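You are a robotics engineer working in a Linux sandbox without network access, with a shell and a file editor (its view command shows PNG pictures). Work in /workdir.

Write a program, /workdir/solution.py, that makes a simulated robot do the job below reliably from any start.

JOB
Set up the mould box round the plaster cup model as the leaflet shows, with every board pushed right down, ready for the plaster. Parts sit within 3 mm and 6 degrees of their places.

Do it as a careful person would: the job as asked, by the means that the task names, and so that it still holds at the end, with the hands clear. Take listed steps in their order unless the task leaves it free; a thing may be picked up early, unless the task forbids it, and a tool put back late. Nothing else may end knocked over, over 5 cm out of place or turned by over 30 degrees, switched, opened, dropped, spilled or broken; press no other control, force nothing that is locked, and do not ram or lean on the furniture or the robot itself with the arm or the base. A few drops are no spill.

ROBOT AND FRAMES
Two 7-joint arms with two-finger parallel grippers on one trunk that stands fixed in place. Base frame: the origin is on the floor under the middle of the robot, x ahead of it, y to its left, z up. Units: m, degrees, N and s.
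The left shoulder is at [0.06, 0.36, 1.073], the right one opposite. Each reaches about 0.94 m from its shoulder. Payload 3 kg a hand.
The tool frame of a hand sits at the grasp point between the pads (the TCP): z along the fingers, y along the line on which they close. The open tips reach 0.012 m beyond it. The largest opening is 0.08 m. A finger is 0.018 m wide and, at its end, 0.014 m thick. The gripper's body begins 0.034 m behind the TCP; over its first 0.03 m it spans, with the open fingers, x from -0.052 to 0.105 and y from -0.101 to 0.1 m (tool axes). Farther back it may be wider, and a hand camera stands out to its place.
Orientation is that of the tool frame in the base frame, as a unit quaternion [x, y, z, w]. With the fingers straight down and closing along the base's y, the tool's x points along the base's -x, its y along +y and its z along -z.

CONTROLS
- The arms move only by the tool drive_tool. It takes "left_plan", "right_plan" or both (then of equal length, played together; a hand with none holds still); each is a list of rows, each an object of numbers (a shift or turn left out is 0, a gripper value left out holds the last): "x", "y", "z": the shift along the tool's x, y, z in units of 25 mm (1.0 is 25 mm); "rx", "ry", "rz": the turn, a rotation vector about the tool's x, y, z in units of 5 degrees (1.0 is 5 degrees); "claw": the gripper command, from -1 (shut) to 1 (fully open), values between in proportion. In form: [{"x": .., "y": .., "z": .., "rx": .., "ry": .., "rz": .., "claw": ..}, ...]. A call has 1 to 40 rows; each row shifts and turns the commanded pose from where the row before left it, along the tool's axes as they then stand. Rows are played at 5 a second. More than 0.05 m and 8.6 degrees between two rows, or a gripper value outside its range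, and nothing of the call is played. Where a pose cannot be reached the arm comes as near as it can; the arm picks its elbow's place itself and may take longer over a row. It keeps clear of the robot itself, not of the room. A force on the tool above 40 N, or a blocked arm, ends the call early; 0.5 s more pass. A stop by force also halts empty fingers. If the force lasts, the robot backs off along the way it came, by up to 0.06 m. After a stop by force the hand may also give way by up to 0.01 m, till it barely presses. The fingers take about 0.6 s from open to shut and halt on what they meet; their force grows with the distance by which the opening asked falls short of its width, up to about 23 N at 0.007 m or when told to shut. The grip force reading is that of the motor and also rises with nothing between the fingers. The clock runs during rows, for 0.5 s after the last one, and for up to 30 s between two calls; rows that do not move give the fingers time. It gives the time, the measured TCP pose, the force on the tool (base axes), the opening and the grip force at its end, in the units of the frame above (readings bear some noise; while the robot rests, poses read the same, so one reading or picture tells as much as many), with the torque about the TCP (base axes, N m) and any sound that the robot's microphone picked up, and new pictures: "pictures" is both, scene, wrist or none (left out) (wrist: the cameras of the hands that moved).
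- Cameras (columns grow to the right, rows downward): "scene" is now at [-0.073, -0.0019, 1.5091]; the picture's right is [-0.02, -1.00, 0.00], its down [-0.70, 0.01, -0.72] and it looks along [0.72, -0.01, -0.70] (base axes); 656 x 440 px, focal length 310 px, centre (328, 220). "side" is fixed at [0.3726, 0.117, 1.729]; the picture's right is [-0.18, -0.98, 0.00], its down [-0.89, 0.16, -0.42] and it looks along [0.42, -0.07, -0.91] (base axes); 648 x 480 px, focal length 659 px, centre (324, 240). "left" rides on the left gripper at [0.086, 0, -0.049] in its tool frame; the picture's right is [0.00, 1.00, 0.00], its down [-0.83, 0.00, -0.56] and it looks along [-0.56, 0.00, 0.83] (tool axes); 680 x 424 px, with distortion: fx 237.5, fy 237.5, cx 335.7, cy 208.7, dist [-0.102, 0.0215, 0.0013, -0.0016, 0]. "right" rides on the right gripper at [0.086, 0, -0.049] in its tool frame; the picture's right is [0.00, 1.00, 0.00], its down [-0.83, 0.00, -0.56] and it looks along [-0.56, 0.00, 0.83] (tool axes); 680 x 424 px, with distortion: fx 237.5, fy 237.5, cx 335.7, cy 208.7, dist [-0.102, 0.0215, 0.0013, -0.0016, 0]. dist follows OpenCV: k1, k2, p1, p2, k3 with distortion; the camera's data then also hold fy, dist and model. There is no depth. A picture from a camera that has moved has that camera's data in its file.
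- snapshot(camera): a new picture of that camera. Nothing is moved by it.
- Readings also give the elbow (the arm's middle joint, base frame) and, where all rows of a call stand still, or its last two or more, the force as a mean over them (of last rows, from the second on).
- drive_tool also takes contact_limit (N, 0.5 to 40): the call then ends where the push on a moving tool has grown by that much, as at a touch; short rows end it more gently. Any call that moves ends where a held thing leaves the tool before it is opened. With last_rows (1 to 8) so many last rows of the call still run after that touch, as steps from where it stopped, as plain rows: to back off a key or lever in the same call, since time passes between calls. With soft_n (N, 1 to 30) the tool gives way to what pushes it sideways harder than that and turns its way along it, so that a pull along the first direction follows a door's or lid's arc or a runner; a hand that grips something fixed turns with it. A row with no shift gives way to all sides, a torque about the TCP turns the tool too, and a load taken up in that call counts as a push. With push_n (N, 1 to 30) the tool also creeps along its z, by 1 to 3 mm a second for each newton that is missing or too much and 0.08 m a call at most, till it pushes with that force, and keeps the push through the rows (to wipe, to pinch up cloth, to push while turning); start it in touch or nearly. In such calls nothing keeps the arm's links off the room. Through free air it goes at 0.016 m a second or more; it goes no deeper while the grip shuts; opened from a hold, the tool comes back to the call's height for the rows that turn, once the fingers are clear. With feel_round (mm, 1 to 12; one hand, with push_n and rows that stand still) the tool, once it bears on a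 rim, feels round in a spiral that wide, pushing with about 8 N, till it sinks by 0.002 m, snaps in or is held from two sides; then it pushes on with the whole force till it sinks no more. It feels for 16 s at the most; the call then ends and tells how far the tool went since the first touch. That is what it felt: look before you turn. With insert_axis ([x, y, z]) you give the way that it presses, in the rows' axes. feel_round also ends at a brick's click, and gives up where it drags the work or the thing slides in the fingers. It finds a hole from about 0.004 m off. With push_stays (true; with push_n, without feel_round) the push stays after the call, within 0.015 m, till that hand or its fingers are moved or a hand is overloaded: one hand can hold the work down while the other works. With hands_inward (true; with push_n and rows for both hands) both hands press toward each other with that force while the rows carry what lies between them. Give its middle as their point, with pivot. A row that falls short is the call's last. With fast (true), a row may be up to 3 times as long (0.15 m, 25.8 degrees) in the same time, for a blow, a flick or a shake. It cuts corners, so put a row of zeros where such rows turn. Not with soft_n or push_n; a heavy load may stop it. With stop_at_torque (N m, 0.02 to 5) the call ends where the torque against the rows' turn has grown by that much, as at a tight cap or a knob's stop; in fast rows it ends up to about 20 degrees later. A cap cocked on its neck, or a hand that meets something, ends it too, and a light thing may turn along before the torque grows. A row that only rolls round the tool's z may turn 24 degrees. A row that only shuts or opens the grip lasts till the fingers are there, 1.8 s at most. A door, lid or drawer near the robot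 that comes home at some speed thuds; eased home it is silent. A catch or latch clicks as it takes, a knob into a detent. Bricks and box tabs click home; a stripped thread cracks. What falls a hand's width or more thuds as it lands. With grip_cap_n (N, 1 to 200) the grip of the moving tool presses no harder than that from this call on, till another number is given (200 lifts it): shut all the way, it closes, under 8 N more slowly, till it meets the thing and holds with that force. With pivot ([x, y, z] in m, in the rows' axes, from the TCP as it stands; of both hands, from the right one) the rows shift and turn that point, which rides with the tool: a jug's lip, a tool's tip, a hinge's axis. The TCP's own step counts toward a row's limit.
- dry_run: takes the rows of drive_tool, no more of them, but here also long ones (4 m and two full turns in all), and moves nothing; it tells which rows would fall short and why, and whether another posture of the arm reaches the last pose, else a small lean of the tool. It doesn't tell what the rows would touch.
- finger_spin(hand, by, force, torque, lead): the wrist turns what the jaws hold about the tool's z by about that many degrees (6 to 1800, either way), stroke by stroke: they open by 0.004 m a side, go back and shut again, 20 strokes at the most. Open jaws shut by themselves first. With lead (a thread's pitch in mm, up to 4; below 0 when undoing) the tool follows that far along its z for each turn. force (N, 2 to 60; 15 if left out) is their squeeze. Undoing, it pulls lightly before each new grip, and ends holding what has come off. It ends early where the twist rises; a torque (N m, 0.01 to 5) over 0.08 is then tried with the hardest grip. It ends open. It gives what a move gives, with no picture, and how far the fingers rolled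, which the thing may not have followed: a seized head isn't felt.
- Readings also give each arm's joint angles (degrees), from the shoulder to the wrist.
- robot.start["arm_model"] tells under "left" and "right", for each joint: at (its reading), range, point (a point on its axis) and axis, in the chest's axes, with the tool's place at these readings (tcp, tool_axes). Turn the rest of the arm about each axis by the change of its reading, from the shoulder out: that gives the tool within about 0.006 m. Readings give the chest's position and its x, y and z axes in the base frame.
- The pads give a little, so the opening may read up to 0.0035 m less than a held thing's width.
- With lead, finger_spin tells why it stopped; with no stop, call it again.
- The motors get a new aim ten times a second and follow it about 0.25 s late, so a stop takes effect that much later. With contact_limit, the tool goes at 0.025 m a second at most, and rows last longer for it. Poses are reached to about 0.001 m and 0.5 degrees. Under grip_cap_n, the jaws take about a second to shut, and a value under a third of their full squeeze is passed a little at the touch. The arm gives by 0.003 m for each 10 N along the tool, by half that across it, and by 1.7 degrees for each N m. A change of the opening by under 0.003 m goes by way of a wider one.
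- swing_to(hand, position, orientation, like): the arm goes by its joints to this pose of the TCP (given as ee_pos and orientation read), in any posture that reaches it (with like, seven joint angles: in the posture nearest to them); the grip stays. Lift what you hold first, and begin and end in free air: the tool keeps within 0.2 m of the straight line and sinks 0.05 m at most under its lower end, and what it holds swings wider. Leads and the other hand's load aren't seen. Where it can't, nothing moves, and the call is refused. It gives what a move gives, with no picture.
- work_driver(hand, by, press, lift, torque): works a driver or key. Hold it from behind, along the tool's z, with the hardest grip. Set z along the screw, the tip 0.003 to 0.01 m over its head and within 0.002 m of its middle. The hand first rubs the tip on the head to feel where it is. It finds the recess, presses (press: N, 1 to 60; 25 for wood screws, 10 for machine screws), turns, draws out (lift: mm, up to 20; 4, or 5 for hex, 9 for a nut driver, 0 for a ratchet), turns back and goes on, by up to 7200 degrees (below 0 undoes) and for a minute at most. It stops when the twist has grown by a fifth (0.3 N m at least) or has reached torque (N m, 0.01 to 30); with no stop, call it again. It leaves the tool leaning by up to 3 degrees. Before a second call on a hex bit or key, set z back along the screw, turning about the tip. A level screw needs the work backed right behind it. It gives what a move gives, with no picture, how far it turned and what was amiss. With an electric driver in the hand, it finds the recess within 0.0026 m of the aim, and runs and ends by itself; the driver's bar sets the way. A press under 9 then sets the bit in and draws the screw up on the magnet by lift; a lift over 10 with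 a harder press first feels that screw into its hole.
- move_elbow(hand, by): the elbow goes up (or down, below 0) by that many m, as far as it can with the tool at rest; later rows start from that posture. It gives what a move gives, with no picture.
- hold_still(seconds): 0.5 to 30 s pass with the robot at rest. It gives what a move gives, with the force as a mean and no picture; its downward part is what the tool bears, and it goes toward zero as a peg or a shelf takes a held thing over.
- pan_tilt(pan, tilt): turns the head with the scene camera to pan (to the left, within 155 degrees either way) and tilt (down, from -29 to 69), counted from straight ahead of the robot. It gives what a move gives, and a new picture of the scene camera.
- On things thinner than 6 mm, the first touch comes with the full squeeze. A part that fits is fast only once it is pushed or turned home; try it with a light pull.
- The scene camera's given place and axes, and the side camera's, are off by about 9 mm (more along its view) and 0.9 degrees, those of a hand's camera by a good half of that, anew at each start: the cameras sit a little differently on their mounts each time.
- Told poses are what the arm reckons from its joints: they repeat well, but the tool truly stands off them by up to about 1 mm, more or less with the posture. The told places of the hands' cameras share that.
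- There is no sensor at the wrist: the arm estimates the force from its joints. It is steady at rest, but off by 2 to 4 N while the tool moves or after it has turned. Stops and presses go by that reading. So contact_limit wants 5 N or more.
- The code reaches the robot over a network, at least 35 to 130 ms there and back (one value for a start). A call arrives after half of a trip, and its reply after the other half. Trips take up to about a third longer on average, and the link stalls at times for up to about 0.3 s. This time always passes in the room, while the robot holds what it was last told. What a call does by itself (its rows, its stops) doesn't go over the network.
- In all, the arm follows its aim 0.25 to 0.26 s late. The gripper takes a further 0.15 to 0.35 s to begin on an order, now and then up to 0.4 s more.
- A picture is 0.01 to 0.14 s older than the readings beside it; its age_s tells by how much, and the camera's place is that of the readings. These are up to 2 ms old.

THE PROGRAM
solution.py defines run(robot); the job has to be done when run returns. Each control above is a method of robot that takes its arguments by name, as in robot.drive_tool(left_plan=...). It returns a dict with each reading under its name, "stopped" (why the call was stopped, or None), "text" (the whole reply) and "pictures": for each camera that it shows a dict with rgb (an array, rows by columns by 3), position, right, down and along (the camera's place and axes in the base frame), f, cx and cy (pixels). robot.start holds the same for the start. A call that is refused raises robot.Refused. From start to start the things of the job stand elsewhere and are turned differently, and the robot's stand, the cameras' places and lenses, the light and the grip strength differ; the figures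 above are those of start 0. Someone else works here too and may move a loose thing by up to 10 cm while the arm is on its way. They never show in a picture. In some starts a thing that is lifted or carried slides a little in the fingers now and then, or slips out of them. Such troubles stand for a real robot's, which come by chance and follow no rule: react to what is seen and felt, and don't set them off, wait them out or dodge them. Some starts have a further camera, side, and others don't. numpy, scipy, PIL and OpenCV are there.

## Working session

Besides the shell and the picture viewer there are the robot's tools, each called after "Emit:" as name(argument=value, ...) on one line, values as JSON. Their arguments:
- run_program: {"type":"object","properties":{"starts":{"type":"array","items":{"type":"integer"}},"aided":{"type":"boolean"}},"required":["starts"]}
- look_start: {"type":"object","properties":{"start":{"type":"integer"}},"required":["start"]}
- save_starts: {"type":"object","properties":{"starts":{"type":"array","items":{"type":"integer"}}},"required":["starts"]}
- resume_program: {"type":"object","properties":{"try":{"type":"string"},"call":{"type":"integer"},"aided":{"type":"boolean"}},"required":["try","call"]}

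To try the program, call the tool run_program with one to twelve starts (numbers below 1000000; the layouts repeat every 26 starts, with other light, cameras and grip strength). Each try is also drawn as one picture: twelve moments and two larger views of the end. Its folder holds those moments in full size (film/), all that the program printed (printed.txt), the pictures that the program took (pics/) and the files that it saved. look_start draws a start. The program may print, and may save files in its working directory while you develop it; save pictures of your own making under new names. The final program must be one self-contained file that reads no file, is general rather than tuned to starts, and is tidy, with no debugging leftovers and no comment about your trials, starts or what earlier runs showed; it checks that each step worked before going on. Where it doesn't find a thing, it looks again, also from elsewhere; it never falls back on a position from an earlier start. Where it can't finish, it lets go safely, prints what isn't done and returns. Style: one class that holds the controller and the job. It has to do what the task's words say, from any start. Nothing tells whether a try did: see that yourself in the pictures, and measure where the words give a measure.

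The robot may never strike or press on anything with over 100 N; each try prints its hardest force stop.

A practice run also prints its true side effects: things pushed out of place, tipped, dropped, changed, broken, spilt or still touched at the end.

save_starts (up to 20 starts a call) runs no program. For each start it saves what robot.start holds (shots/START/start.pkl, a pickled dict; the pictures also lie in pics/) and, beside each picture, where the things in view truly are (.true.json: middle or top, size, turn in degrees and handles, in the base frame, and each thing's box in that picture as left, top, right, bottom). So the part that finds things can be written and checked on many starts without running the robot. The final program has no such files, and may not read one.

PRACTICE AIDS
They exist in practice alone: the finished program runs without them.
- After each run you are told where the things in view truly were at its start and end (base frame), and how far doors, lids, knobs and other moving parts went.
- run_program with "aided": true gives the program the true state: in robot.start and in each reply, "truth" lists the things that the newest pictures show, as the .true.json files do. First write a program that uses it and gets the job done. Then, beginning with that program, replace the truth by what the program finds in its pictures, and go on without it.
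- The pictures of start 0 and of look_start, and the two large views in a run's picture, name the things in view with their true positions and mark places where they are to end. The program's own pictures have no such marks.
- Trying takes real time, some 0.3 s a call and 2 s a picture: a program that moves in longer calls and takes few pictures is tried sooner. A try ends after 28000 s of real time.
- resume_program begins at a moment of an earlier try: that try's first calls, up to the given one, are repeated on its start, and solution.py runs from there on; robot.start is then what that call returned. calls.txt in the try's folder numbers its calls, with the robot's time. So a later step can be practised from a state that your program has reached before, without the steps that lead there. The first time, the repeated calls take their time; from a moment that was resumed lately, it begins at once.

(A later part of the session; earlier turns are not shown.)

```bash
cd /workdir && cat src/a_head.py src/b_motion.py
```

```text
"""Set up the mould box round the plaster cup model, in the leaflet's order.

Lengths are in metres and angles in degrees. A pose is a 4 x 4 matrix in the base frame.
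A part's own frame has its origin in the middle of its underside, with z up.
"""
from collections import Counter
from functools import cache, partial
from itertools import combinations, product
from types import SimpleNamespace as Record

import cv2
import numpy as np
from scipy.ndimage import distance_transform_edt, gaussian_filter, map_coordinates
from scipy.optimize import least_squares
from scipy.spatial import ConvexHull, KDTree
from scipy.spatial.transform import Rotation

TABLE = 0.74
PLATE_HALF, PLATE_THICK = 0.09, 0.024
PLATE_TOP = TABLE + PLATE_THICK
GROOVE_AT, GROOVE_WIDTH, GROOVE_HALF, GROOVE_DEPTH = 0.0595, 0.0097, 0.0803, 0.005
PIN_AT, PIN_HEIGHT = 0.0375, 0.008
SPINDLE_RADIUS, SPINDLE_HEIGHT = 0.006, 0.034
BOARD_HALF, BOARD_THICK, BEVEL = 0.08, 0.009, 0.0007
RACK_HALF, RACK_FLOOR, RACK_HEIGHT, RACK_PITCH = 0.055, 0.006, 0.022, 0.037
LEAFLET_HEIGHT = 0.27
MAP_HALF, MAP_CELL = 0.48, 0.004

# Round parts: (radius, height) of their outline from the bottom up.
ROUND = {
    'key': [(0.0093, 0.0), (0.0093, 0.009), (0.0084, 0.0118), (0.0066, 0.0140), (0.0036, 0.0156), (0.001, 0.016)],
    'collar': [(0.0293, 0.0), (0.0293, 0.0112), (0.0285, 0.012)],
    'cup': [(0.027, 0.0), (0.0268, 0.012), (0.0255, 0.024), (0.0225, 0.036), (0.0175, 0.045)],
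    'ring': [(0.0148, 0.0), (0.0148, 0.0092), (0.014, 0.010)],
}
DISCS = ('collar', 'ring')
CUP_PIN = [(0.004, 0.045), (0.004, 0.051), (0.003, 0.052)]
# Boards: height, and their cuts as (place along the board, depth); a depth below 0 is cut from below.
BOARD = {
    'pale': (0.085, [(-GROOVE_AT, 0.0425), (GROOVE_AT, 0.0425)]),
    'dark': (0.085, [(-GROOVE_AT, -0.0425), (0.0, 0.008), (GROOVE_AT, -0.0425)]),
    'bar': (0.034, [(-GROOVE_AT, -0.004), (GROOVE_AT, -0.004)]),
}
NAMES = {'key': 'mould key', 'collar': 'pouring collar', 'cup': 'cup model', 'ring': 'foot ring',
         'pale': 'pale board', 'dark': 'dark board', 'bar': 'bridge bar'}
# The leaflet's steps: the part, its place on the plate (x toward the leaflet) and its turn there.
STEPS = [('key', (x * PIN_AT, y * PIN_AT, PLATE_THICK), 0.0) for x, y in product((1, -1), (-1, 1))] \
    + [('collar', (0.0, 0.0, PLATE_THICK), 0.0), ('cup', (0.0, 0.0, PLATE_THICK + 0.012), 0.0),
       ('ring', (0.0, 0.0, PLATE_THICK + 0.057), 0.0)] \
    + [('pale', (x * GROOVE_AT, 0.0, PLATE_THICK - GROOVE_DEPTH), 90.0) for x in (1, -1)] \
    + [('dark', (0.0, y * GROOVE_AT, PLATE_THICK - GROOVE_DEPTH), 0.0) for y in (1, -1)] \
    + [('bar', (0.0, 0.0, PLATE_THICK - GROOVE_DEPTH + 0.073), 90.0)]
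# The heights over its seat from which and to which a part is lowered past each rim that it may catch on.
GATES = {'key': [(0.014, -0.004)], 'collar': [(0.04, -0.004)], 'cup': [(0.028, -0.004)], 'ring': [(0.013, -0.004)],
         'pale': [(0.011, -0.003)], 'dark': [(0.091, 0.047), (0.047, 0.0365)], 'bar': [(0.018, -0.003)]}
# How a thing is held: its width, and the height of the fingertips above its underside.
HOLD = {'key': (0.0186, 0.002), 'collar': (0.0586, 0.002), 'cup': (0.054, 0.008), 'ring': (0.0296, 0.002),
        'pale': (BOARD_THICK, 0.062), 'dark': (BOARD_THICK, 0.062), 'bar': (BOARD_THICK, 0.0195),
        'spindle': (2 * SPINDLE_RADIUS, 0.019), 'cup top': (0.049, 0.029)}
GRIP_ALONG = {'pale': (0.0, -0.018, 0.018, -0.036, 0.036), 'dark': (-0.009, 0.009, -0.018, 0.018, -0.036, 0.036),
              'bar': (0.0, -0.018, 0.018, -0.036, 0.036, -0.054, 0.054, -0.07, 0.07)}

# How well a pixel matches a material. Its red and its blue are logarithms of their ratio to its green,
# and its light is its brightest channel, all counted from the colour of the table.
MATERIALS = {
    'table': lambda red, blue, light: ramp(light, 0.35, 0.5) * band(red, -0.1, 0.13, 0.05) * band(blue, -0.18, 0.14, 0.06),
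    'plate': lambda red, blue, light: ramp(red, -0.08, -0.18) * band(blue, -0.3, 0.17, 0.1),
    'key': lambda red, blue, light: ramp(blue, -0.3, -0.6) * ramp(red + 0.3 * blue, 0.12, 0.04) * ramp(light, 0.3, 0.45),
    'brass': lambda red, blue, light: ramp(blue, -0.15, -0.4) * ramp(red + 0.3 * blue, 0.14, 0.06) * ramp(light, 0.3, 0.45),
    'collar': lambda red, blue, light: ramp(blue, 0.15, 0.3) * ramp(red, -0.05, -0.15),
    'cup': lambda red, blue, light: ramp(light, 0.35, 0.5) * band(red, -0.09, 0.15, 0.06) * band(blue, -0.33, 0.17, 0.1),
    'ring': lambda red, blue, light: ramp(light, 0.7, 0.4) * band(red, -0.14, 0.2 + ramp(light, 0.26, 0.0), 0.07)
    * band(blue, -0.21 - 3.0 * ramp(light, 0.26, 0.0), 0.25, 0.1),
    'black': lambda red, blue, light: MATERIALS['ring'](red, blue, 0.5 * light) * ramp(light, 0.65, 0.12),
    'pale': lambda red, blue, light: band(red, 0.045, 0.37, 0.06) * ramp(blue, -0.06, -0.13) * ramp(light - red, 0.0, 0.2),
    'dark': lambda red, blue, light: band(red, 0.16, 0.78, 0.15) * ramp(light, 0.8, 0.62) * ramp(blue + 2.6 * red, -0.15, 0.05),
    'pale top': lambda red, blue, light: band(red, 0.04, 0.22, 0.06) * band(blue, -0.5, -0.08, 0.07) * ramp(light, 0.7, 0.9),
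    'dark top': lambda red, blue, light: band(red, 0.26, 0.6, 0.14) * band(light, 0.33, 0.68, 0.12) * ramp(blue, -0.9, -0.7),
    'bar': lambda red, blue, light: ramp(red, 0.6, 0.8) * ramp(light, 0.15, 0.28),
}

HANDS = ('left', 'right')
OTHER = {'left': 'right', 'right': 'left'}
WRIST_BACK, WRIST_OFFSET, ARM_LENGTH = 0.207, 0.088, 0.719
TURN_MIDDLE, TURN_RANGE = {'left': -45.0, 'right': 45.0}, 150.0
EASY_POSTURE = [0.0, -30.0, 0.0, 150.0, 0.0, 60.0, 0.0]
OPEN, SWAP_OPENING, TIP = 0.08, 0.035, 0.012
HIGH, HOVER, EASY_REACH, HANDS_APART = 1.05, 0.06, 0.778, 0.3
OVER_ALL = PLATE_TOP + 0.095
# How a board may have slid in the fingers: by how much it has sunk, and by how much it has swung.
SLIDES = list(product((0.004, 0.008, 0.013, 0.018), (0.0, -4.0, 4.0)))
SWINGS = [(0.0, swing) for swing in range(-120, 121, 6)]
# Where to try next, in a part's own x and y, when it has come down on a rim.
HOPS = 0.0011 * np.array([(0, 0), (0, 0), (1, 0), (-1, 0), (0, 1), (0, -1), (2, 0), (-2, 0)])


class Stuck(Exception):
    """The job can't go on."""


def pose(place=(0.0, 0.0, 0.0), yaw=0.0, pitch=0.0):
    """A frame at this place, turned about the vertical and then about its own y."""
    cy, sy, cp, sp = np.cos(np.radians(yaw)), np.sin(np.radians(yaw)), np.cos(np.radians(pitch)), np.sin(np.radians(pitch))
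    return np.array([[cy * cp, -sy, cy * sp, place[0]], [sy * cp, cy, sy * sp, place[1]],
                     [-sp, 0.0, cp, place[2]], [0.0, 0.0, 0.0, 1.0]])


def hand_pose(place, yaw=0.0, tilt=0.0):
    """Fingers down, the camera looking toward yaw; a tilt above 0 leans the fingertips that way."""
    return pose(place, yaw, 180.0 - tilt)


def rigid(place, matrix):
    out = np.eye(4)
    out[:3, :3], out[:3, 3] = matrix, place
    return out


def nudge(step):
    """The frame for a shift (first three numbers) and a rotation vector (last three)."""
    return rigid(step[:3], Rotation.from_rotvec(step[3:]).as_matrix())


def inverse(frame):
    return rigid(-frame[:3, :3].T @ frame[:3, 3], frame[:3, :3].T)


def apply(frame, points):
    return np.asarray(points) @ frame[:3, :3].T + frame[:3, 3]


def shifted(frame, shift):
    return rigid(frame[:3, 3] + shift, frame[:3, :3])


def raised(frame, height):
    return shifted(frame, (0.0, 0.0, height))


def gap(first, second):
    """The level distance between two frames."""
    return np.linalg.norm(first[:2, 3] - second[:2, 3])


def yaw_of(frame):
    return np.degrees(np.arctan2(-frame[0, 1], frame[1, 1]))


def wrap(angle, period=360.0):
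    return (angle + period / 2) % period - period / 2


def heading(angle):
    return np.array([np.cos(np.radians(angle)), np.sin(np.radians(angle)), 0.0])


def unit(vectors):
    return vectors / np.maximum(np.linalg.norm(vectors, axis=-1, keepdims=True), 1e-12)


def ramp(value, zero, one):
    return np.clip((value - zero) / (one - zero), 0.0, 1.0)


def band(value, low, high, soft):
    return ramp(value, low - soft / 2, low + soft / 2) * ramp(value, high + soft / 2, high - soft / 2)


def corners(low, high):
    return np.array(list(product(*zip(low, high))))


def finger_boxes(opening):
    """Both fingers as boxes (low corner, high corner) in the tool frame."""
    half = opening / 2
    steps = [(0.0092, 0.0, 0.0145, -0.008, 0.012), (0.0095, 0.006, 0.020, -0.018, -0.008),
             (0.0105, 0.003, 0.027, -0.036, -0.018)]
    boxes = []
    for wide, inner, outer, top, tip in steps:
        boxes.append(((-wide, half + inner, top), (wide, half + outer, tip)))
        boxes.append(((-wide, -half - outer, top), (wide, -half - inner, tip)))
    return boxes


def body_boxes():
    """The gripper's body, its camera and the wrist as boxes in the tool frame."""
    return [((-0.022, -0.102, -0.06), (0.022, 0.102, -0.034)), ((-0.033, -0.104, -0.13), (0.033, 0.104, -0.06)),
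            ((-0.054, -0.02, -0.10), (-0.02, 0.02, -0.04)), ((0.072, -0.018, -0.09), (0.113, 0.018, -0.055)),
            ((0.083, -0.018, -0.06), (0.10, 0.018, -0.043)), ((0.03, -0.01, -0.10), (0.08, 0.01, -0.062)),
            ((-0.06, -0.09, -0.28), (0.06, 0.09, -0.11))]


def part_boxes(kind):
    """A part as boxes in its own frame."""
    if kind == 'plate':
        return [((-PLATE_HALF, -PLATE_HALF, 0.0), (PLATE_HALF, PLATE_HALF, PLATE_THICK))]
    if kind == 'slot':
        return [((-RACK_HALF, -RACK_PITCH / 2, -RACK_FLOOR), (RACK_HALF, RACK_PITCH / 2, RACK_HEIGHT - RACK_FLOOR))]
    if kind == 'spindle':
        return [((-SPINDLE_RADIUS, -SPINDLE_RADIUS, 0.0), (SPINDLE_RADIUS, SPINDLE_RADIUS, SPINDLE_HEIGHT))]
    if kind in ROUND:
        rings = ROUND[kind] + (CUP_PIN if kind == 'cup' else [])
        return [((-r, -r, z0), (r, r, z1)) for (r, z0), (_, z1) in zip(rings, rings[1:]) if z1 > z0]
    height, cuts = BOARD[kind]
    spans, start = [], -BOARD_HALF
    for at, depth in cuts:
        spans.append((start, at - GROOVE_WIDTH / 2, 0.0, height))
        start = at + GROOVE_WIDTH / 2
        spans.append((at - GROOVE_WIDTH / 2, start, max(0.0, -depth), height - max(0.0, depth)))
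    spans.append((start, BOARD_HALF, 0.0, height))
    return [((x0, -BOARD_THICK / 2, z0), (x1, BOARD_THICK / 2, z1)) for x0, x1, z0, z1 in spans]


def box_skin(low, high, cell=0.004):
    """Points all over a box's faces."""
    axes = [np.linspace(a, b, int((b - a) / cell) + 2) for a, b in zip(low, high)]
    points = np.stack(np.meshgrid(*axes), -1).reshape(-1, 3)
    return points[((points == low) | (points == high)).any(1)]


@cache
def part_skin(kind):
    """Points all over a part, in its own frame."""
    if kind == 'plate':
        return np.vstack([box_skin((-PLATE_HALF, -PLATE_HALF, PLATE_THICK / 2), (PLATE_HALF, PLATE_HALF, PLATE_THICK), 0.006)]
                         + [round_skin([(0.003, PIN_HEIGHT)], 6) + (x, y, PLATE_THICK) for x, y in product((-PIN_AT, PIN_AT), repeat=2)])
    if kind == 'slot':
        return box_skin(*part_boxes(kind)[0], 0.006)
    if kind == 'spindle':
        return round_skin([(SPINDLE_RADIUS, z) for z in np.linspace(0.0, SPINDLE_HEIGHT, 8)], 12)
    if kind in BOARD:
        return box_skin((-BOARD_HALF, -BOARD_THICK / 2, 0.0), (BOARD_HALF, BOARD_THICK / 2, BOARD[kind][0]), 0.006)
    radii, heights = np.transpose(ROUND[kind] + (CUP_PIN if kind == 'cup' else []))
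    return round_skin([(np.interp(z, heights, radii), z) for z in np.linspace(0.0, heights[-1], int(heights[-1] / 0.003) + 2)], 32)


def hull_samples(kind, count, random):
    """Points strewn over a part's hull, counted from its middle, their normals scaled by area, and that middle."""
    skin = part_skin(kind)
    middle = (skin.min(0) + skin.max(0)) / 2
    hull = ConvexHull(skin - middle)
    triangles = hull.points[hull.simplices]
    areas = np.linalg.norm(np.cross(*(triangles[:, 1:] - triangles[:, :1]).transpose(1, 0, 2)), axis=1)
    chosen = np.searchsorted(np.cumsum(areas), (np.arange(count) + 0.5) / count * areas.sum())
    points = (random.dirichlet(np.ones(3), count)[..., None] * triangles[chosen]).sum(1)
    return points, hull.equations[chosen, :3] * hull.area / count, middle


def distance(points, boxes):
    """The least distance from the points to the boxes; below 0 where a point is inside one."""
    if not len(points):
        return np.inf
    low, high = np.array(boxes).transpose(1, 0, 2)[:, :, None]
    beyond = np.maximum(low - points, points - high)
    return float((np.linalg.norm(np.maximum(beyond, 0.0), axis=-1) + np.minimum(beyond.max(-1), 0.0)).min())


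def grip_pose(kind, tilt, along=0.0):
    """The hand's pose in the frame of the thing that it holds, with the pads' lowest part on the thing."""
    frame = hand_pose((0.0, 0.0, 0.0), 0.0, tilt)
    touch, corner = apply(frame, [(0.005 * np.clip(tilt / 30.0, -1, 1), 0.0, TIP), (0.009 * np.sign(tilt), 0.0, TIP)])
    return shifted(frame, (along - touch[0], 0.0, HOLD[kind][1] - corner[2]))


def fallen_grips(kind):
    """Ways to take a part however it lies, as (cost, the hand's pose in the part's frame, the width that it holds)."""
    if kind in ROUND:
        for yaw, tilt in product(range(0, 360, 20), (0, 15, -20, -45)):
            yield 0.02 * abs(tilt), pose(yaw=yaw) @ grip_pose(kind, tilt), HOLD[kind][0]
        return
    height, cuts = BOARD[kind]
    # The fingers pinch an edge.
    for edge, tilt, yaw in product((0, 90, 180, 270), (0, -25, 25, -45, 45), (0, 180)):
        half, out = (BOARD_HALF, height / 2) if edge % 180 == 0 else (height / 2, BOARD_HALF)
        for along in np.linspace(0.012 - half, half - 0.012, 1 + 2 * int(half / 0.02)):
            rim = pose((0.0, 0.0, height / 2), 0.0, edge) @ hand_pose((along, 0.0, out), yaw, tilt)
            yield 0.015 * abs(tilt) + 10.0 * abs(along), rim @ pose((0.0, 0.0, 0.019 - TIP)), BOARD_THICK
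    # The fingers span a board from one face: a low one as it is, a tall one with a finger's corner dipped into a cut.
    cut = cuts[0][1] * (height > OPEN)
    for end, face, yaw, tilt in product((-1, 1), (-1, 1), (0, 180), (-35, -25, 25) if cut else (0, -20, 20)):
        side = np.sign(tilt)
        aside, dip = GROOVE_WIDTH / 2 * heading(2 * abs(tilt))[:2] - (0.0, 0.0004) if cut else (0.0, BOARD_THICK - 0.002)
        across = nudge((end * (GROOVE_AT if cut else 0.035), 0.0, (height - cut) / 2, face * np.pi / 2, 0.0, 0.0)) @ pose(yaw=yaw)
        grip = across @ hand_pose((-side * aside, 0.0, BOARD_THICK / 2 - dip), 0.0, tilt) @ pose((-0.009 * side, 0.0, -TIP))
        yield 0.5 + 0.01 * abs(tilt + 15), grip, height - abs(cut)


def way_in(kind, grip):
    """The way along which a hand comes to a part, in its own axes: straight ahead, or square to a face that it spans."""
    normal = grip[1, :3]
    return normal * np.sign(normal[2]) if kind in BOARD and abs(normal[1]) < 0.5 else np.array([0.0, 0.0, 1.0])


def pinch_point(kind, grip):
    """The middle of the patch by which the pads hold a board, in the tool frame."""
< truncated lines 296-322 >
... corners(*box))[:, 2].min() for box in boxes)


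def between_pads(held):
    """A part's frame in the tool's, once the pads have squared it."""
    frame = pose((held[0, 3], 0.0, held[2, 3]), 0.0, np.degrees(np.arctan2(held[0, 2], held[2, 2])))
    return frame if held[1, 1] > 0.0 else frame @ pose(yaw=180.0)


def first_hit(eye, points, solids, margin):
    """At what share of the way from the eye to each point it meets one of the solids, each a frame with its boxes."""
    out = np.full(len(points), np.inf)
    for frame, boxes in solids:
        back = inverse(frame)
        start = apply(back, eye)
        way = apply(back, points) - start
        way[np.abs(way) < 1e-9] = 1e-9
        for low, high in boxes:
            a, b = (np.array(low) - margin - start) / way, (np.array(high) + margin - start) / way
            enter, leave = np.minimum(a, b).max(1), np.maximum(a, b).min(1)
            out = np.where((enter < leave) & (leave > 0.0), np.minimum(out, enter), out)
    return out


def hidden(eye, points, solids, margin):
    return first_hit(eye, points, solids, margin) < 1.0


def plate_edges(eye):
    """Points on the edges of the plate's top, their direction, the side that looks brighter, and no creases."""
    rows = []
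    beside = np.r_[np.linspace(-0.05, 0.05, 26), -0.077, -0.073, -0.069, 0.069, 0.073, 0.077]
    for quarter in range(4):
        turn = pose((0.0, 0.0, PLATE_THICK), 90.0 * quarter)
        edge = [(GROOVE_AT + side * GROOVE_WIDTH / 2, y, side) for side in (-1, 1) for y in beside]
        edge += [(GROOVE_HALF, side * GROOVE_AT + y, 1) for side in (-1, 1) for y in (-0.002, 0.0, 0.002)]
        if eye @ turn[:3, 0] < PLATE_HALF:
            edge += [(PLATE_HALF, y, 1) for y in np.linspace(-0.085, 0.085, 30)]
        edge = np.array(edge)
        rows.append((apply(turn, edge * (1, 1, 0)), np.tile(turn[:3, 1], (len(edge), 1)), edge[:, 2:] * turn[:3, 0],
                     np.zeros(len(edge), bool)))
    return [np.concatenate(column) for column in zip(*rows)]


def round_skin(rings, count=90):
    angle = np.linspace(0, 2 * np.pi, count, endpoint=False)
    return np.vstack([np.c_[r * np.cos(angle), r * np.sin(angle), np.full(count, z)] for r, z in rings])


def round_edges(rings, eye, count=48):
    """Points on the outline of a round body as seen from the eye, their direction, the way out, and no creases."""
    skin = round_skin(rings)
    along = unit(skin.mean(0) - eye)
    across = unit(np.cross(along, (0.31, 0.53, 0.79)))
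    flat = (skin - eye) @ np.c_[across, np.cross(along, across)] / ((skin - eye) @ along)[:, None]
    order = cv2.convexHull((flat * 1000).astype(np.float32), returnPoints=False)[:, 0]
    order = np.r_[order, order[0]]
    run = np.r_[0, np.cumsum(np.linalg.norm(np.diff(flat[order], axis=0), axis=1))]
    at = (np.arange(count) + 0.5) / count * run[-1]
    points = np.stack([np.interp(at, run, skin[order, axis]) for axis in range(3)], 1)
    tangents = unit(np.diff(skin[order], axis=0))[np.searchsorted(run, at) - 1]
    return points, tangents, points - skin.mean(0), np.zeros(count, bool)


def board_edges(kind, eye):
    """Points on the edges of a board as seen from the eye, their direction, the way out, and which are creases."""
    height, cuts = BOARD[kind]
    x, y, z = np.eye(3)
    half = GROOVE_WIDTH / 2
    rims = [(side * BOARD_HALF * x, side * BOARD_HALF * x + height * z, side * x) for side in (-1, 1)]
    knees = []
    for level, up in ((height, 1), (0.0, -1)):
        mine = [(at, abs(depth)) for at, depth in cuts if depth * up > 0]
        stops = [-BOARD_HALF] + [at + side * half for at, _ in mine for side in (-1, 1)] + [BOARD_HALF]
        for a, b in zip(stops[::2], stops[1::2]):
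            rims.append((a * x + level * z, b * x + level * z, up * z))
            knees += [(a * x + level * z, -x, up * z), (b * x + level * z, x, up * z)]
        for (at, depth), side in product(mine, (-1, 1)):
            mouth = (at + side * half) * x + level * z
            rims.append((mouth, mouth - up * depth * z, -side * x))
    edges = [(a + side * BOARD_THICK / 2 * y, b + side * BOARD_THICK / 2 * y, face, side * y)
             for a, b, face in rims for side in (-1, 1)]
    edges += [(knee - BOARD_THICK / 2 * y, knee + BOARD_THICK / 2 * y, first, second) for knee, first, second in knees]
    rows = []
    for a, b, first, second in edges:
        facing = unit(eye - a) @ np.c_[first, second]
        crease = facing.min() > 0.08 and (b - a)[0] == 0.0
        if facing.max() < 0.0 or (facing.min() > 0.0 and not crease):
            continue
        length = np.linalg.norm(b - a)
        count = max(7, int(length / 0.004))
        spare = min(0.002, length / 3)
        points = a + np.linspace(spare, length - spare, count)[:, None] * unit(b - a)
        out = unit(np.cross(b - a, points - eye))
        out *= np.sign(out @ (first + second))[:, None]
        inset = (first + second) / 2 if crease else np.where((out @ first > out @ second)[:, None], second, first)
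        rows.append((points - BEVEL * inset, np.tile(unit(b - a), (count, 1)), out, np.full(count, crease)))
    points, tangents, outward, creases = (np.concatenate(column) for column in zip(*rows))
    shown = ~hidden(eye, points + 0.0012 * np.where(creases[:, None], unit(eye - points), outward), [(np.eye(4), part_boxes(kind))], -0.0003)
    return points[shown], tangents[shown], outward[shown], creases[shown]


def shape_of(kind, screens, offset=np.eye(4)):
    """What to look for of a thing: its edges, the material inside them, and the solids that may hide them."""
    if kind == 'plate':
        edges, material = plate_edges, None
    elif kind == 'cup':
        edges, material = partial(round_edges, CUP_PIN), 'brass'
    elif kind == 'cup body':
        edges, material = partial(round_edges, ROUND['cup']), 'cup'
    else:
        edges, material = partial(board_edges, kind) if kind in BOARD else partial(round_edges, ROUND[kind]), kind
    return Record(edges=edges, material=material, screens=screens, offset=offset)


class MouldBox:
    """The controller of the two arms, and the job."""

    def __init__(self, robot):
        self.robot = robot
        self.reading = dict(robot.start)
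        chest = rigid(robot.start['chest position'], np.array(robot.start['chest axes']).T)
        self.shoulder = {hand: apply(chest, robot.start['arm_model'][hand]['point'][1]) for hand in HANDS}
        self.home = {hand: hand_pose((place[0] + 0.36, place[1] * 1.06, HIGH + 0.02)) for hand, place in self.shoulder.items()}
        self.aim = {hand: self.tool(hand) for hand in HANDS}
        self.told_mount = {hand: inverse(self.tool(hand)) @ self.told_camera(robot.start['pictures'][hand])
                           for hand in HANDS}
        self.mount = dict(self.told_mount)
        self.white = {}
        self.random = np.random.default_rng(0)
        self.plate = self.middle = self.leaflet = None
        self.table_map = self.ground = self.backdrop = None
        self.rack = []
        self.clutter = np.zeros((0, 3))
        self.loose = []
        self.refused = []
        self.active = None
        self.load = None
        self.cramped = set()
        self.rescues = 0
        self.steps = [Record(kind=kind, seat=pose(place, yaw), done=False, checked=False, source=None, tries=0, slips=0, proud=0.0)
                      for kind, place, yaw in STEPS]

    # ------------------------------------------------------------------ moving

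    def call(self, control, **arguments):
        try:
            reply = getattr(self.robot, control)(**arguments)
        except self.robot.Refused as refusal:
            reply = {'stopped': f'refused: {refusal}', 'text': ''}
        self.reading.update(reply)
        return reply

    def tool(self, hand):
        """The measured pose of a hand."""
        return rigid(self.reading[hand + '_ee_pos'], Rotation.from_quat(self.reading[hand + '_orientation']).as_matrix())

    def opening(self, hand):
        return self.reading[hand + '_opening']

    def force(self, hand):
        return np.array(self.reading[hand + '_ft_force'])

    def azimuth(self, hand, place):
        return np.degrees(np.arctan2(place[1] - self.shoulder[hand][1], place[0] - self.shoulder[hand][0]))

    def wrist_turn(self, hand, frame):
        """The hand's yaw counted from the way the arm points, on the side to which the wrist can turn."""
        return wrap(yaw_of(frame) - self.azimuth(hand, frame[:3, 3]) - TURN_MIDDLE[hand]) + TURN_MIDDLE[hand]

    def slack(self, hand, frame):
        """How far the arm is from being stretched at this pose."""
        way = frame[:3, 3] - WRIST_BACK * frame[:3, 2] - self.shoulder[hand]
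        along = way @ frame[:3, 2]
        return ARM_LENGTH - np.hypot(along, np.sqrt(max(way @ way - along ** 2, 0.0)) - WRIST_OFFSET)

    def between(self, hand, start, goal, step=0.04, turn=8.0):
        """The poses of a straight move, which turns the way round that the wrist allows."""
        yaws = [self.wrist_turn(hand, end) + self.azimuth(hand, end[:3, 3]) for end in (start, goal)]
        leans = [pose(yaw=-yaw)[:3, :3] @ end[:3, :3] for yaw, end in zip(yaws, (start, goal))]
        lean = Rotation.from_matrix(leans[0].T @ leans[1]).as_rotvec()
        shift = goal[:3, 3] - start[:3, 3]
        angle = abs(yaws[1] - yaws[0]) + np.degrees(np.linalg.norm(lean))
        count = int(np.ceil(max(np.linalg.norm(shift) / step, angle / turn, 1.0)))
        return [pose(start[:3, 3] + t * shift, yaws[0] + t * (yaws[1] - yaws[0]))
                @ rigid((0, 0, 0), leans[0] @ Rotation.from_rotvec(t * lean).as_matrix())
                for t in np.arange(1, count + 1) / count]

    @staticmethod
    def rows(start, path):
        out = []
        for here, there in zip([start] + path, path):
            step = inverse(here) @ there
            turn = Rotation.from_matrix(step[:3, :3]).as_rotvec(degrees=True)
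            out.append(dict(zip(('x', 'y', 'z', 'rx', 'ry', 'rz'), map(float, np.r_[step[:3, 3] / 0.025, turn / 5.0]))))
        return out

    def path(self, hand, goals, step, turn=8.0):
        poses = [self.aim[hand]]
        for goal in goals:
            poses += self.between(hand, poses[-1], goal, step, turn)
        return poses[1:]

    def reachable(self, hand, *goals):
        """Whether the arm could go through these poses from where it is."""
        rows = self.rows(self.aim[hand], self.path(hand, goals, 0.3, 30.0))
        reply = self.call('dry_run', **{hand + '_plan': rows})
        return not reply['stopped'] and 'short' not in reply['text']

    def move(self, hand, *goals, step=0.04, rest=1, opening=None, leg=40, **options):
        """Go through these poses, so many rows at a time. Returns why the move was stopped, or None."""
        rows = self.rows(self.aim[hand], self.path(hand, goals, step) + [goals[-1]] * rest)
        if opening is not None:
            rows[0]['claw'] = float(np.clip(2 * opening / OPEN - 1, -1, 1))
        for first in range(0, len(rows), leg):
            if first and not options:
                self.raise_elbow(hand)
            stopped = self.call('drive_tool', **{hand + '_plan': rows[first:first + leg]}, **options)['stopped']
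            if stopped:
                self.aim[hand] = self.tool(hand)
                return stopped
        self.aim[hand] = goals[-1]
        return None

    def by_wall(self, hand):
        """Whether this arm may be close to a wall; the leaflet stands in front of one."""
        return self.leaflet is None or (self.leaflet[:3, 3] - self.shoulder[hand]) @ heading(yaw_of(self.leaflet)) < 0.15

    def raise_elbow(self, hand):
        """Take the elbow back up if it has swung out sideways."""
        across = heading(self.azimuth(hand, apply(self.tool(hand), (0.0, 0.0, -WRIST_BACK))) + 90.0)
        aside = (self.reading[hand + '_elbow'] - self.shoulder[hand]) @ across
        if abs(aside) > (0.045 if self.by_wall(hand) else 0.09):
            self.call('move_elbow', hand=hand, by=0.2)
            self.note('elbow', hand, float(aside), float((self.reading[hand + '_elbow'] - self.shoulder[hand]) @ across), self.reading[hand + '_joint angles'])

    def miss(self, hand, goal, point=(0.0, 0.0, 0.0)):
        """What the hand lacks to be at the goal, in base axes: the shift of a point that it carries, and the turn."""
        tool = self.tool(hand)
        return apply(goal, point) - apply(tool, point), Rotation.from_matrix(goal[:3, :3] @ tool[:3, :3].T).as_rotvec(degrees=True)

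    def settle(self, hand, goal, point=(0.0, 0.0, 0.0), near=0.0006, square=0.35, tries=4):
        """In free air, take out what is left of the error, on those axes where it is over half a step of the arm."""
        for _ in range(tries):
            turn = self.miss(hand, goal)[1]
            turn = turn * (np.abs(turn) > square)
            shift = self.miss(hand, goal, np.multiply(point, not turn.any()))[0]
            shift = shift * (np.abs(shift) > near)
            if not (shift.any() or turn.any()):
                break
            self.aim[hand] = rigid(goal[:3, 3] - shift, Rotation.from_rotvec(-turn, degrees=True).as_matrix() @ goal[:3, :3])
            self.move(hand, goal)

    def go(self, hand, *goals, **options):
        """A move through free air. Returns whether the hand has arrived."""
        if self.move(hand, *goals, leg=3 if self.by_wall(hand) else 12, **options):
            return False
        self.raise_elbow(hand)
        self.settle(hand, goals[-1], near=0.002, square=1.0, tries=2)
        shift, turn = self.miss(hand, goals[-1])
        return np.linalg.norm(shift) < 0.005 and np.linalg.norm(turn) < 2.5

    def set_fingers(self, hand, opening):
        self.call('drive_tool', **{hand + '_plan': [{'claw': float(np.clip(2 * opening / OPEN - 1, -1, 1))}]})

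    def within_reach(self, hand, frame, spare=0.025):
        """This pose, drawn in toward the shoulder as far as is needed."""
        while self.slack(hand, frame) < spare:
            frame = shifted(frame, -0.005 * heading(self.azimuth(hand, frame[:3, 3])))
        return frame

    def park(self, hand):
        """Take a hand up and back to its own side."""
        here, home = self.aim[hand], self.home[hand]
        if np.linalg.norm(here[:3, 3] - home[:3, 3]) > 0.01:
            self.go(hand, self.within_reach(hand, raised(here, max(0.0, HIGH - here[2, 3])), 0.005), home, step=0.048)
        if self.wound(hand):
            self.call('swing_to', hand=hand, position=home[:3, 3].tolist(), like=EASY_POSTURE,
                      orientation=Rotation.from_matrix(home[:3, :3]).as_quat().tolist())
            self.aim[hand] = self.tool(hand)
            self.note('swung', hand, self.reading[hand + '_joint angles'])

    def wound(self, hand):
        """Whether the shoulder has turned so far round that its stops would be in the way."""
        return abs(self.reading[hand + '_joint angles'][0]) > 100.0
```

```bash
cd /workdir && sed -n 290,326p src/a_head.py; cat src/c_vision.py
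```

```text
    normal = grip[1, :3]
    return normal * np.sign(normal[2]) if kind in BOARD and abs(normal[1]) < 0.5 else np.array([0.0, 0.0, 1.0])


def pinch_point(kind, grip):
    """The middle of the patch by which the pads hold a board, in the tool frame."""
    pad, half = box_skin((-0.009, 0.0, -0.006), (0.009, 0.0, TIP), 0.002), BOARD[kind][0] / 2
    beyond = (np.abs(apply(grip, pad) - (0.0, 0.0, half)) - (BOARD_HALF, BOARD_THICK / 2, half)).max(1)
    return pad[beyond <= max(beyond.min(), 0.0)].mean(0)


def can_stand(grip):
    """Whether a part can be stood upright on the table from this grip."""
    return grip[2, 2] < -0.7 and lowest(grip, body_boxes()) > 0.012


def hand_skin(opening):
    """Points all over a hand, in its own frame."""
    return np.vstack([box_skin(*box, 0.01) for box in finger_boxes(opening) + body_boxes()])


def apart(kind, first, second):
    """How far a part at the second frame stands out from the same part at the first."""
    return KDTree(apply(first, part_skin(kind))).query(apply(second, part_skin(kind)))[0].max()


def lean_of(frame):
    """By how much a frame leans over sideways, and along its x."""
    return np.degrees(np.abs(np.arctan2(frame[2, 1::-1], frame[2, 2])))


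def lowest(frame, boxes):
    return min(apply(frame, corners(*box))[:, 2].min() for box in boxes)


def between_pads(held):
    """A part's frame in the tool's, once the pads have squared it."""

    # ------------------------------------------------------------------ cameras

    @staticmethod
    def told_camera(picture):
        axes = Rotation.from_matrix(np.c_[picture['right'], picture['down'], picture['along']]).as_matrix()
        return rigid(picture['position'], axes)

    def make_view(self, camera, picture):
        view = Record(camera=camera, rgb=picture['rgb'], told=self.told_camera(picture),
                      focal=np.array([picture['f'], picture.get('fy', picture['f'])]),
                      centre=np.array([picture['cx'], picture['cy']]),
                      dist=np.array(picture.get('dist', np.zeros(5)), float), tool=None, colours={})
        if camera in HANDS:
            view.tool, view.opening = self.tool(camera), self.opening(camera)
        return view

    def look(self, camera):
        return self.make_view(camera, self.call('snapshot', camera=camera)['pictures'][camera])

    def camera_pose(self, view):
        return view.told if view.tool is None else view.tool @ self.mount[view.camera]

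    def eye(self, view):
        return self.camera_pose(view)[:3, 3]

    def project(self, view, points, camera=None):
        """Pixels of base-frame points; what is behind or far beside the camera lands outside the picture."""
        local = apply(inverse(self.camera_pose(view) if camera is None else camera), points)
        depth = np.maximum(local[..., 2], 1e-6)
        x, y = np.clip(local[..., 0] / depth, -3, 3), np.clip(local[..., 1] / depth, -3, 3)
        k1, k2, p1, p2, k3 = view.dist
        r2 = x * x + y * y
        gain = 1 + r2 * (k1 + r2 * (k2 + r2 * k3))
        bent = np.stack([x * gain + 2 * p1 * x * y + p2 * (r2 + 2 * x * x),
                         y * gain + p1 * (r2 + 2 * y * y) + 2 * p2 * x * y], -1)
        return bent * view.focal + view.centre

    def rays(self, view, pixels):
        """Unit directions in the base frame through these pixels."""
        lens = np.array([[view.focal[0], 0, view.centre[0]], [0, view.focal[1], view.centre[1]], [0, 0, 1]])
        flat = cv2.undistortPointsIter(np.array(pixels, float).reshape(-1, 1, 2), lens, view.dist, None, None,
                                       (cv2.TERM_CRITERIA_COUNT, 30, 0))[:, 0]
        return unit(np.c_[flat, np.ones(len(flat))]) @ self.camera_pose(view)[:3, :3].T

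    def clear_pixels(self, view, bodies=()):
        """1 where the picture shows the room, 0 on the hand itself and on these clouds of points."""
        mask = np.ones(view.rgb.shape[:2], np.float32)
        if view.tool is not None:
            bodies = [*bodies] + [apply(view.tool, box_skin(np.array(low) - 0.003, np.array(high) + 0.003, 0.01))
                                  for low, high in finger_boxes(view.opening) + body_boxes()[:1]]
        for body in bodies:
            ahead = apply(inverse(self.camera_pose(view)), body)
            body = body[np.hypot(*ahead[:, :2].T) < 2.6 * ahead[:, 2]]
            if len(body):
                cv2.fillConvexPoly(mask, cv2.convexHull(self.project(view, body).round().astype(np.int32)), 0.0)
        return mask

    @staticmethod
    def grid(middle, half, cell, height):
        """Points of a level square, as rows along y and columns along x."""
        steps = np.arange(-round(half / cell), round(half / cell) + 1) * cell
        x, y = np.meshgrid(middle[0] + steps, middle[1] + steps)
        return np.stack([x, y, np.full_like(x, height)], -1)

    def sample(self, view, points, *images):
        """The images' values where these gridded points appear; 0 outside the picture."""
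        pixels = self.project(view, points).astype(np.float32)
        return [cv2.remap(image, pixels[..., 0], pixels[..., 1], cv2.INTER_LINEAR) for image in images]

    def measure_white(self, view, middle):
        """The table's colour in this camera, against which the others are judged."""
        pixels, = self.sample(view, self.grid(middle, 0.2, 0.005, TABLE), view.rgb.astype(np.float32))
        pixels = pixels[pixels.sum(-1) > 0]
        bright = pixels[pixels.min(1) > 0.75 * np.percentile(pixels.min(1), 90)]
        return np.median(bright, axis=0)

    def colour(self, view, name):
        """How much each pixel looks like the named material, from 0 to 1."""
        if name not in view.colours:
            rgb = cv2.GaussianBlur(view.rgb.astype(np.float32), (0, 0), 0.7) / self.white[view.camera].astype(np.float32)
            red, _, blue = np.moveaxis(np.log((rgb + 0.04) / (rgb[..., 1:2] + 0.04)), -1, 0)
            # Where the red channel is at its limit, a warm colour is redder than it reads.
            red += ramp(view.rgb[..., 0], 245.0, 253.0) * np.maximum(np.minimum(-0.6 * blue, 0.13) - red, 0.0)
            view.colours[name] = MATERIALS[name](red, blue, rgb.max(-1)).astype(np.float32)
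        return view.colours[name]

    # ------------------------------------------------------------------ fitting models to pictures

    def find_edges(self, view, frame, edges, shape, reach):
        """Look across each edge of a model for the picture's: (which are in view, how plain each is, pixels, normals).

        If the shape has a material, the edge is one at which that ends or has a crease; if not, one that gets brighter.
        """
        points, tangents, outward, creases = edges
        points, tangents, outward = apply(frame, points), tangents @ frame[:3, :3].T, outward @ frame[:3, :3].T
        pixels = self.project(view, points)
        along = unit(self.project(view, points + 1e-4 * tangents) - pixels)
        normal = np.c_[along[:, 1], -along[:, 0]]
        normal *= np.sign(((self.project(view, points + 1e-4 * unit(outward)) - pixels) * normal).sum(1))[:, None]
        steps = np.arange(-reach - 2.0, reach + 2.01, 0.5)
        spots = pixels[:, None, None] + steps[:, None, None] * normal[:, None, None] \
            + np.array([-1.0, 0.0, 1.0])[:, None] * along[:, None, None]

        def across(image):
            return map_coordinates(image, (spots[..., 1], spots[..., 0]), order=1, mode='nearest').mean(2)

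        smooth = cv2.GaussianBlur(view.rgb.astype(np.float32), (0, 0), 0.8)
        profile = np.stack([across(smooth[..., channel]) for channel in range(3)], -1)
        slope = (profile[:, 2:] - profile[:, :-2]) / (profile.mean((1, 2))[:, None, None] + 20.0)
        slope = gaussian_filter(slope, (0, 1.0, 0), mode='nearest')[:, 3:-3]
        if shape.material is None:
            strength = slope.mean(-1)
            score = np.sqrt(np.maximum(strength, 0.0))
        else:
            strength = np.linalg.norm(slope, axis=-1) / np.sqrt(3)
            match = across(self.colour(view, shape.material))
            inner, outer = match[:, :-8], match[:, 8:]
            score = np.sqrt(strength) * np.where(creases[:, None], 0.4 + 0.4 * np.maximum(inner, outer),
                                                 (0.4 + 0.6 * inner) * (1.0 - 0.6 * outer))
        steps = steps[4:-4]
        peak = (strength[:, 1:-1] >= strength[:, 2:]) & (strength[:, 1:-1] > strength[:, :-2])
        score = score[:, 1:-1] * peak * (1.0 - 0.5 * (steps[1:-1] / reach) ** 2)
        each, best = np.arange(len(points)), score.argmax(1) + 1
        before, top, after = (strength[each, best + side] for side in (-1, 0, 1))
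        offset = steps[best] + 0.25 * (before - after) / np.minimum(before - 2 * top + after, -1e-9)
        size = np.array(view.rgb.shape[1::-1])
        hand = [(view.tool, finger_boxes(view.opening) + body_boxes()[:1])]
        seen = ((pixels > 4) & (pixels < size - 5)).all(1) & ~hidden(self.eye(view), points, hand + shape.screens, 0.001)
        plain = score.max(1) * (seen & (score.max(1) > 0.05) & (top > 0.012))
        return seen, plain, pixels + offset[:, None] * normal, normal

    def fit(self, views, place, shapes, spread, reaches, mounts=None):
        """Fit a model to the pictures.

        place(numbers) is the model's pose, and mounts(numbers) the camera's pose on the hand if that is sought too.
        spread tells how far the numbers may be from 0. Returns them, the share of the edges in view that fit,
        and how plain those are that run across the model's length.
        """
        spread = np.array(spread)
        numbers = np.zeros(len(spread))
        for reach in reaches:
            found, marks = [], []
            for view, shape in product(views, shapes):
                frame = place(numbers) @ shape.offset
                points, tangents, *_ = edges = shape.edges(apply(inverse(frame), self.eye(view)))
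                seen, plain, pixels, normal = self.find_edges(view, frame, edges, shape, reach)
                good = plain > 0
                found.append((view, apply(shape.offset, points[good]), pixels[good], normal[good]))
                marks.append(np.c_[plain, np.abs(tangents[:, 0]) < 0.5][seen])

            def errors(scaled):
                frame = place(scaled * spread)
                mount = mounts and mounts(scaled * spread)
                return np.concatenate([
                    ((self.project(view, apply(frame, points), None if mount is None else view.tool @ mount) - pixels)
                     * normal).sum(1) for view, points, pixels, normal in found])

            scale = max(0.5, reach / 5)

            def softened(scaled):
                error = errors(scaled) / scale
                return np.r_[np.sign(error) * np.sqrt(np.log1p(error ** 2)), scaled]

            numbers = least_squares(softened, numbers / spread, max_nfev=25).x * spread
            if mounts:
                self.mount[views[0].camera] = mounts(numbers)
        close = np.abs(errors(numbers / spread)) < 1.0
        plain, crosswise = np.vstack(marks).T
        return Record(numbers=numbers, frame=place(numbers), count=int(close.sum()), share=close.sum() / max(len(plain), 1),
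                      ends=(plain * crosswise)[plain > 0][close].sum() / max(crosswise.sum(), 8))

    # ------------------------------------------------------------------ the plate

    def spot_plate(self, view):
        """Where a green square of the plate's size lies on the table in a far view, or None."""
        cell, middle = 0.006, np.array([0.65, 0.0, TABLE])
        points = self.grid(middle, 0.7, cell, PLATE_TOP)
        self.white[view.camera] = np.median(view.rgb[view.rgb.min(-1) > np.percentile(view.rgb.min(-1), 80)], axis=0)
        green, = self.sample(view, points, self.colour(view, 'plate'))
        best = (0.35, None)
        for yaw in range(0, 90, 10):
            far = np.abs(apply(pose(yaw=-yaw), self.grid((0, 0), 0.18, cell, 0.0))).max(-1)
            inside, around = far < PLATE_HALF, (far > PLATE_HALF + 0.015) & (far < PLATE_HALF + 0.045)
            score = cv2.filter2D(green, -1, (inside / inside.sum() - around / around.sum()).astype(np.float32))
            if score.max() > best[0]:
                best = (score.max(), pose(points.reshape(-1, 3)[score.argmax()] - (0, 0, PLATE_THICK), yaw))
        return best[1]

    def search_plate(self, view, guess, span, yaws, lifts=(0.0,)):
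        """The pose near the guess at which the plate's edges best meet those of the picture."""
        cell = 0.001
        green = self.colour(view, 'plate')
        shade = np.log(cv2.GaussianBlur(view.rgb[..., 1].astype(np.float32), (0, 0), 0.7) + 15.0)
        near_green = cv2.dilate(cv2.GaussianBlur(green, (0, 0), 1.0), np.ones((5, 5))) * self.clear_pixels(view)
        points, _, outward, _ = plate_edges(apply(inverse(guess), self.eye(view)))
        seen = ~hidden(self.eye(view), apply(guess, points), self.solids(), 0.001)
        best = (-np.inf, guess)
        for lift in lifts:
            level = self.grid(guess[:3, 3], span + 0.13, cell, guess[2, 3] + PLATE_THICK + lift)
            flat, weight = self.sample(view, level, shade, near_green)
            slopes = np.gradient(cv2.GaussianBlur(flat, (0, 0), 1.0))[::-1]
            damp = cv2.erode(weight, np.ones((2, 2))) / (np.hypot(*slopes) + 0.04)
            slopes = [cv2.GaussianBlur(slope * damp, (0, 0), 1.0) for slope in slopes]
            for yaw in yaws:
                turn = pose(yaw=yaw_of(guess) + yaw)
                column, row = (apply(turn, points[seen])[:, :2] / cell + 130).round().astype(int).T
                score = 0.0
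                for slope, lean in zip(slopes, apply(turn, outward[seen]).T):
                    kernel = np.zeros((261, 261), np.float32)
                    np.add.at(kernel, (row, column), lean)
                    score = score + cv2.matchTemplate(slope, kernel, cv2.TM_CCORR)
                if score.max() > best[0]:
                    row, column = np.unravel_index(score.argmax(), score.shape)
                    best = (score.max(), shifted(turn, level[row + 130, column + 130] - (0, 0, PLATE_THICK)))
        return best[1]

    def fit_plate(self, view, guess, held=()):
        """Fit the plate together with the boards that stand in it."""
        self.plate = guess
        shapes = [shape_of('plate', self.solids() + list(held))]
        shapes += [shape_of(step.kind, self.solids(step) + list(held) + [(guess, part_boxes('plate'))], step.seat)
                   for step in self.steps if step.done and step.kind in BOARD]
        return self.fit([view], lambda n: shifted(guess, n[:3]) @ pose(yaw=n[3]), shapes, (0.01, 0.01, 0.0003, 3.0), (4, 2.5, 2))

    def follow_plate(self, view, held=()):
        """Bring the plate's pose up to date from one picture. Returns whether it was seen."""
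        before = self.plate
        for span, yaws in ((0.0, ()), (0.02, np.arange(-6, 6.1, 2)), (0.13, np.arange(-45, 45, 3))):
            self.plate = before
            fit = self.fit_plate(view, self.search_plate(view, before, span, yaws) if span else before, held)
            if fit.share > 0.62 and fit.count > 50:
                self.plate = fit.frame
                return True
        self.plate = before
        return False

    def calibrate(self, views):
        """Find how a hand's camera truly sits, from its views of the plate. Returns whether they all agree."""
        hand = views[0].camera
        told, start = self.told_mount[hand], self.plate
        shapes, sightings = [shape_of('plate', self.solids())], []
        for view in views:
            rough = self.search_plate(view, start, 0.05, np.arange(-4.5, 4.6, 1.5), np.arange(-0.03, 0.031, 0.005))
            fit = self.fit([view], lambda n: rough @ nudge(n), shapes, (0.01, 0.01, 0.01, 0.02, 0.02, 0.05), (5, 3, 2))
            if fit.share < 0.5 or fit.count < 80:
                return False
            sightings.append((view, inverse(view.tool @ told) @ fit.frame))
        marks = corners((-0.07, -0.07, PLATE_THICK), (0.07, 0.07, PLATE_THICK))

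        def plate(n):
            return shifted(pose((*start[:2, 3], TABLE), yaw_of(start) + n[3]), n[:3])

        def errors(n):
            gaps = [apply(view.tool @ told @ nudge(n[4:]) @ seen, marks) - apply(plate(n), marks) for view, seen in sightings]
            return np.r_[np.ravel(gaps) / 0.001, n[2] / 0.0005, n[4:] / 0.01]

        first = least_squares(errors, np.zeros(10), loss='soft_l1', x_scale=0.01).x
        self.mount[hand] = told @ nudge(first[4:])
        fit = self.fit(views, lambda n: plate(np.r_[first[:2] + n[:2], n[2], first[3] + n[3]]),
                       shapes, (0.01, 0.01, 0.0001, 3.0) + (0.01,) * 6, (4, 2.5, 2),
                       mounts=lambda n: told @ nudge(first[4:] + n[4:]))
        self.plate = fit.frame
        return fit.share > 0.7 and all(gap(self.fit_plate(view, fit.frame).frame, fit.frame) < 0.001 for view in views)
```

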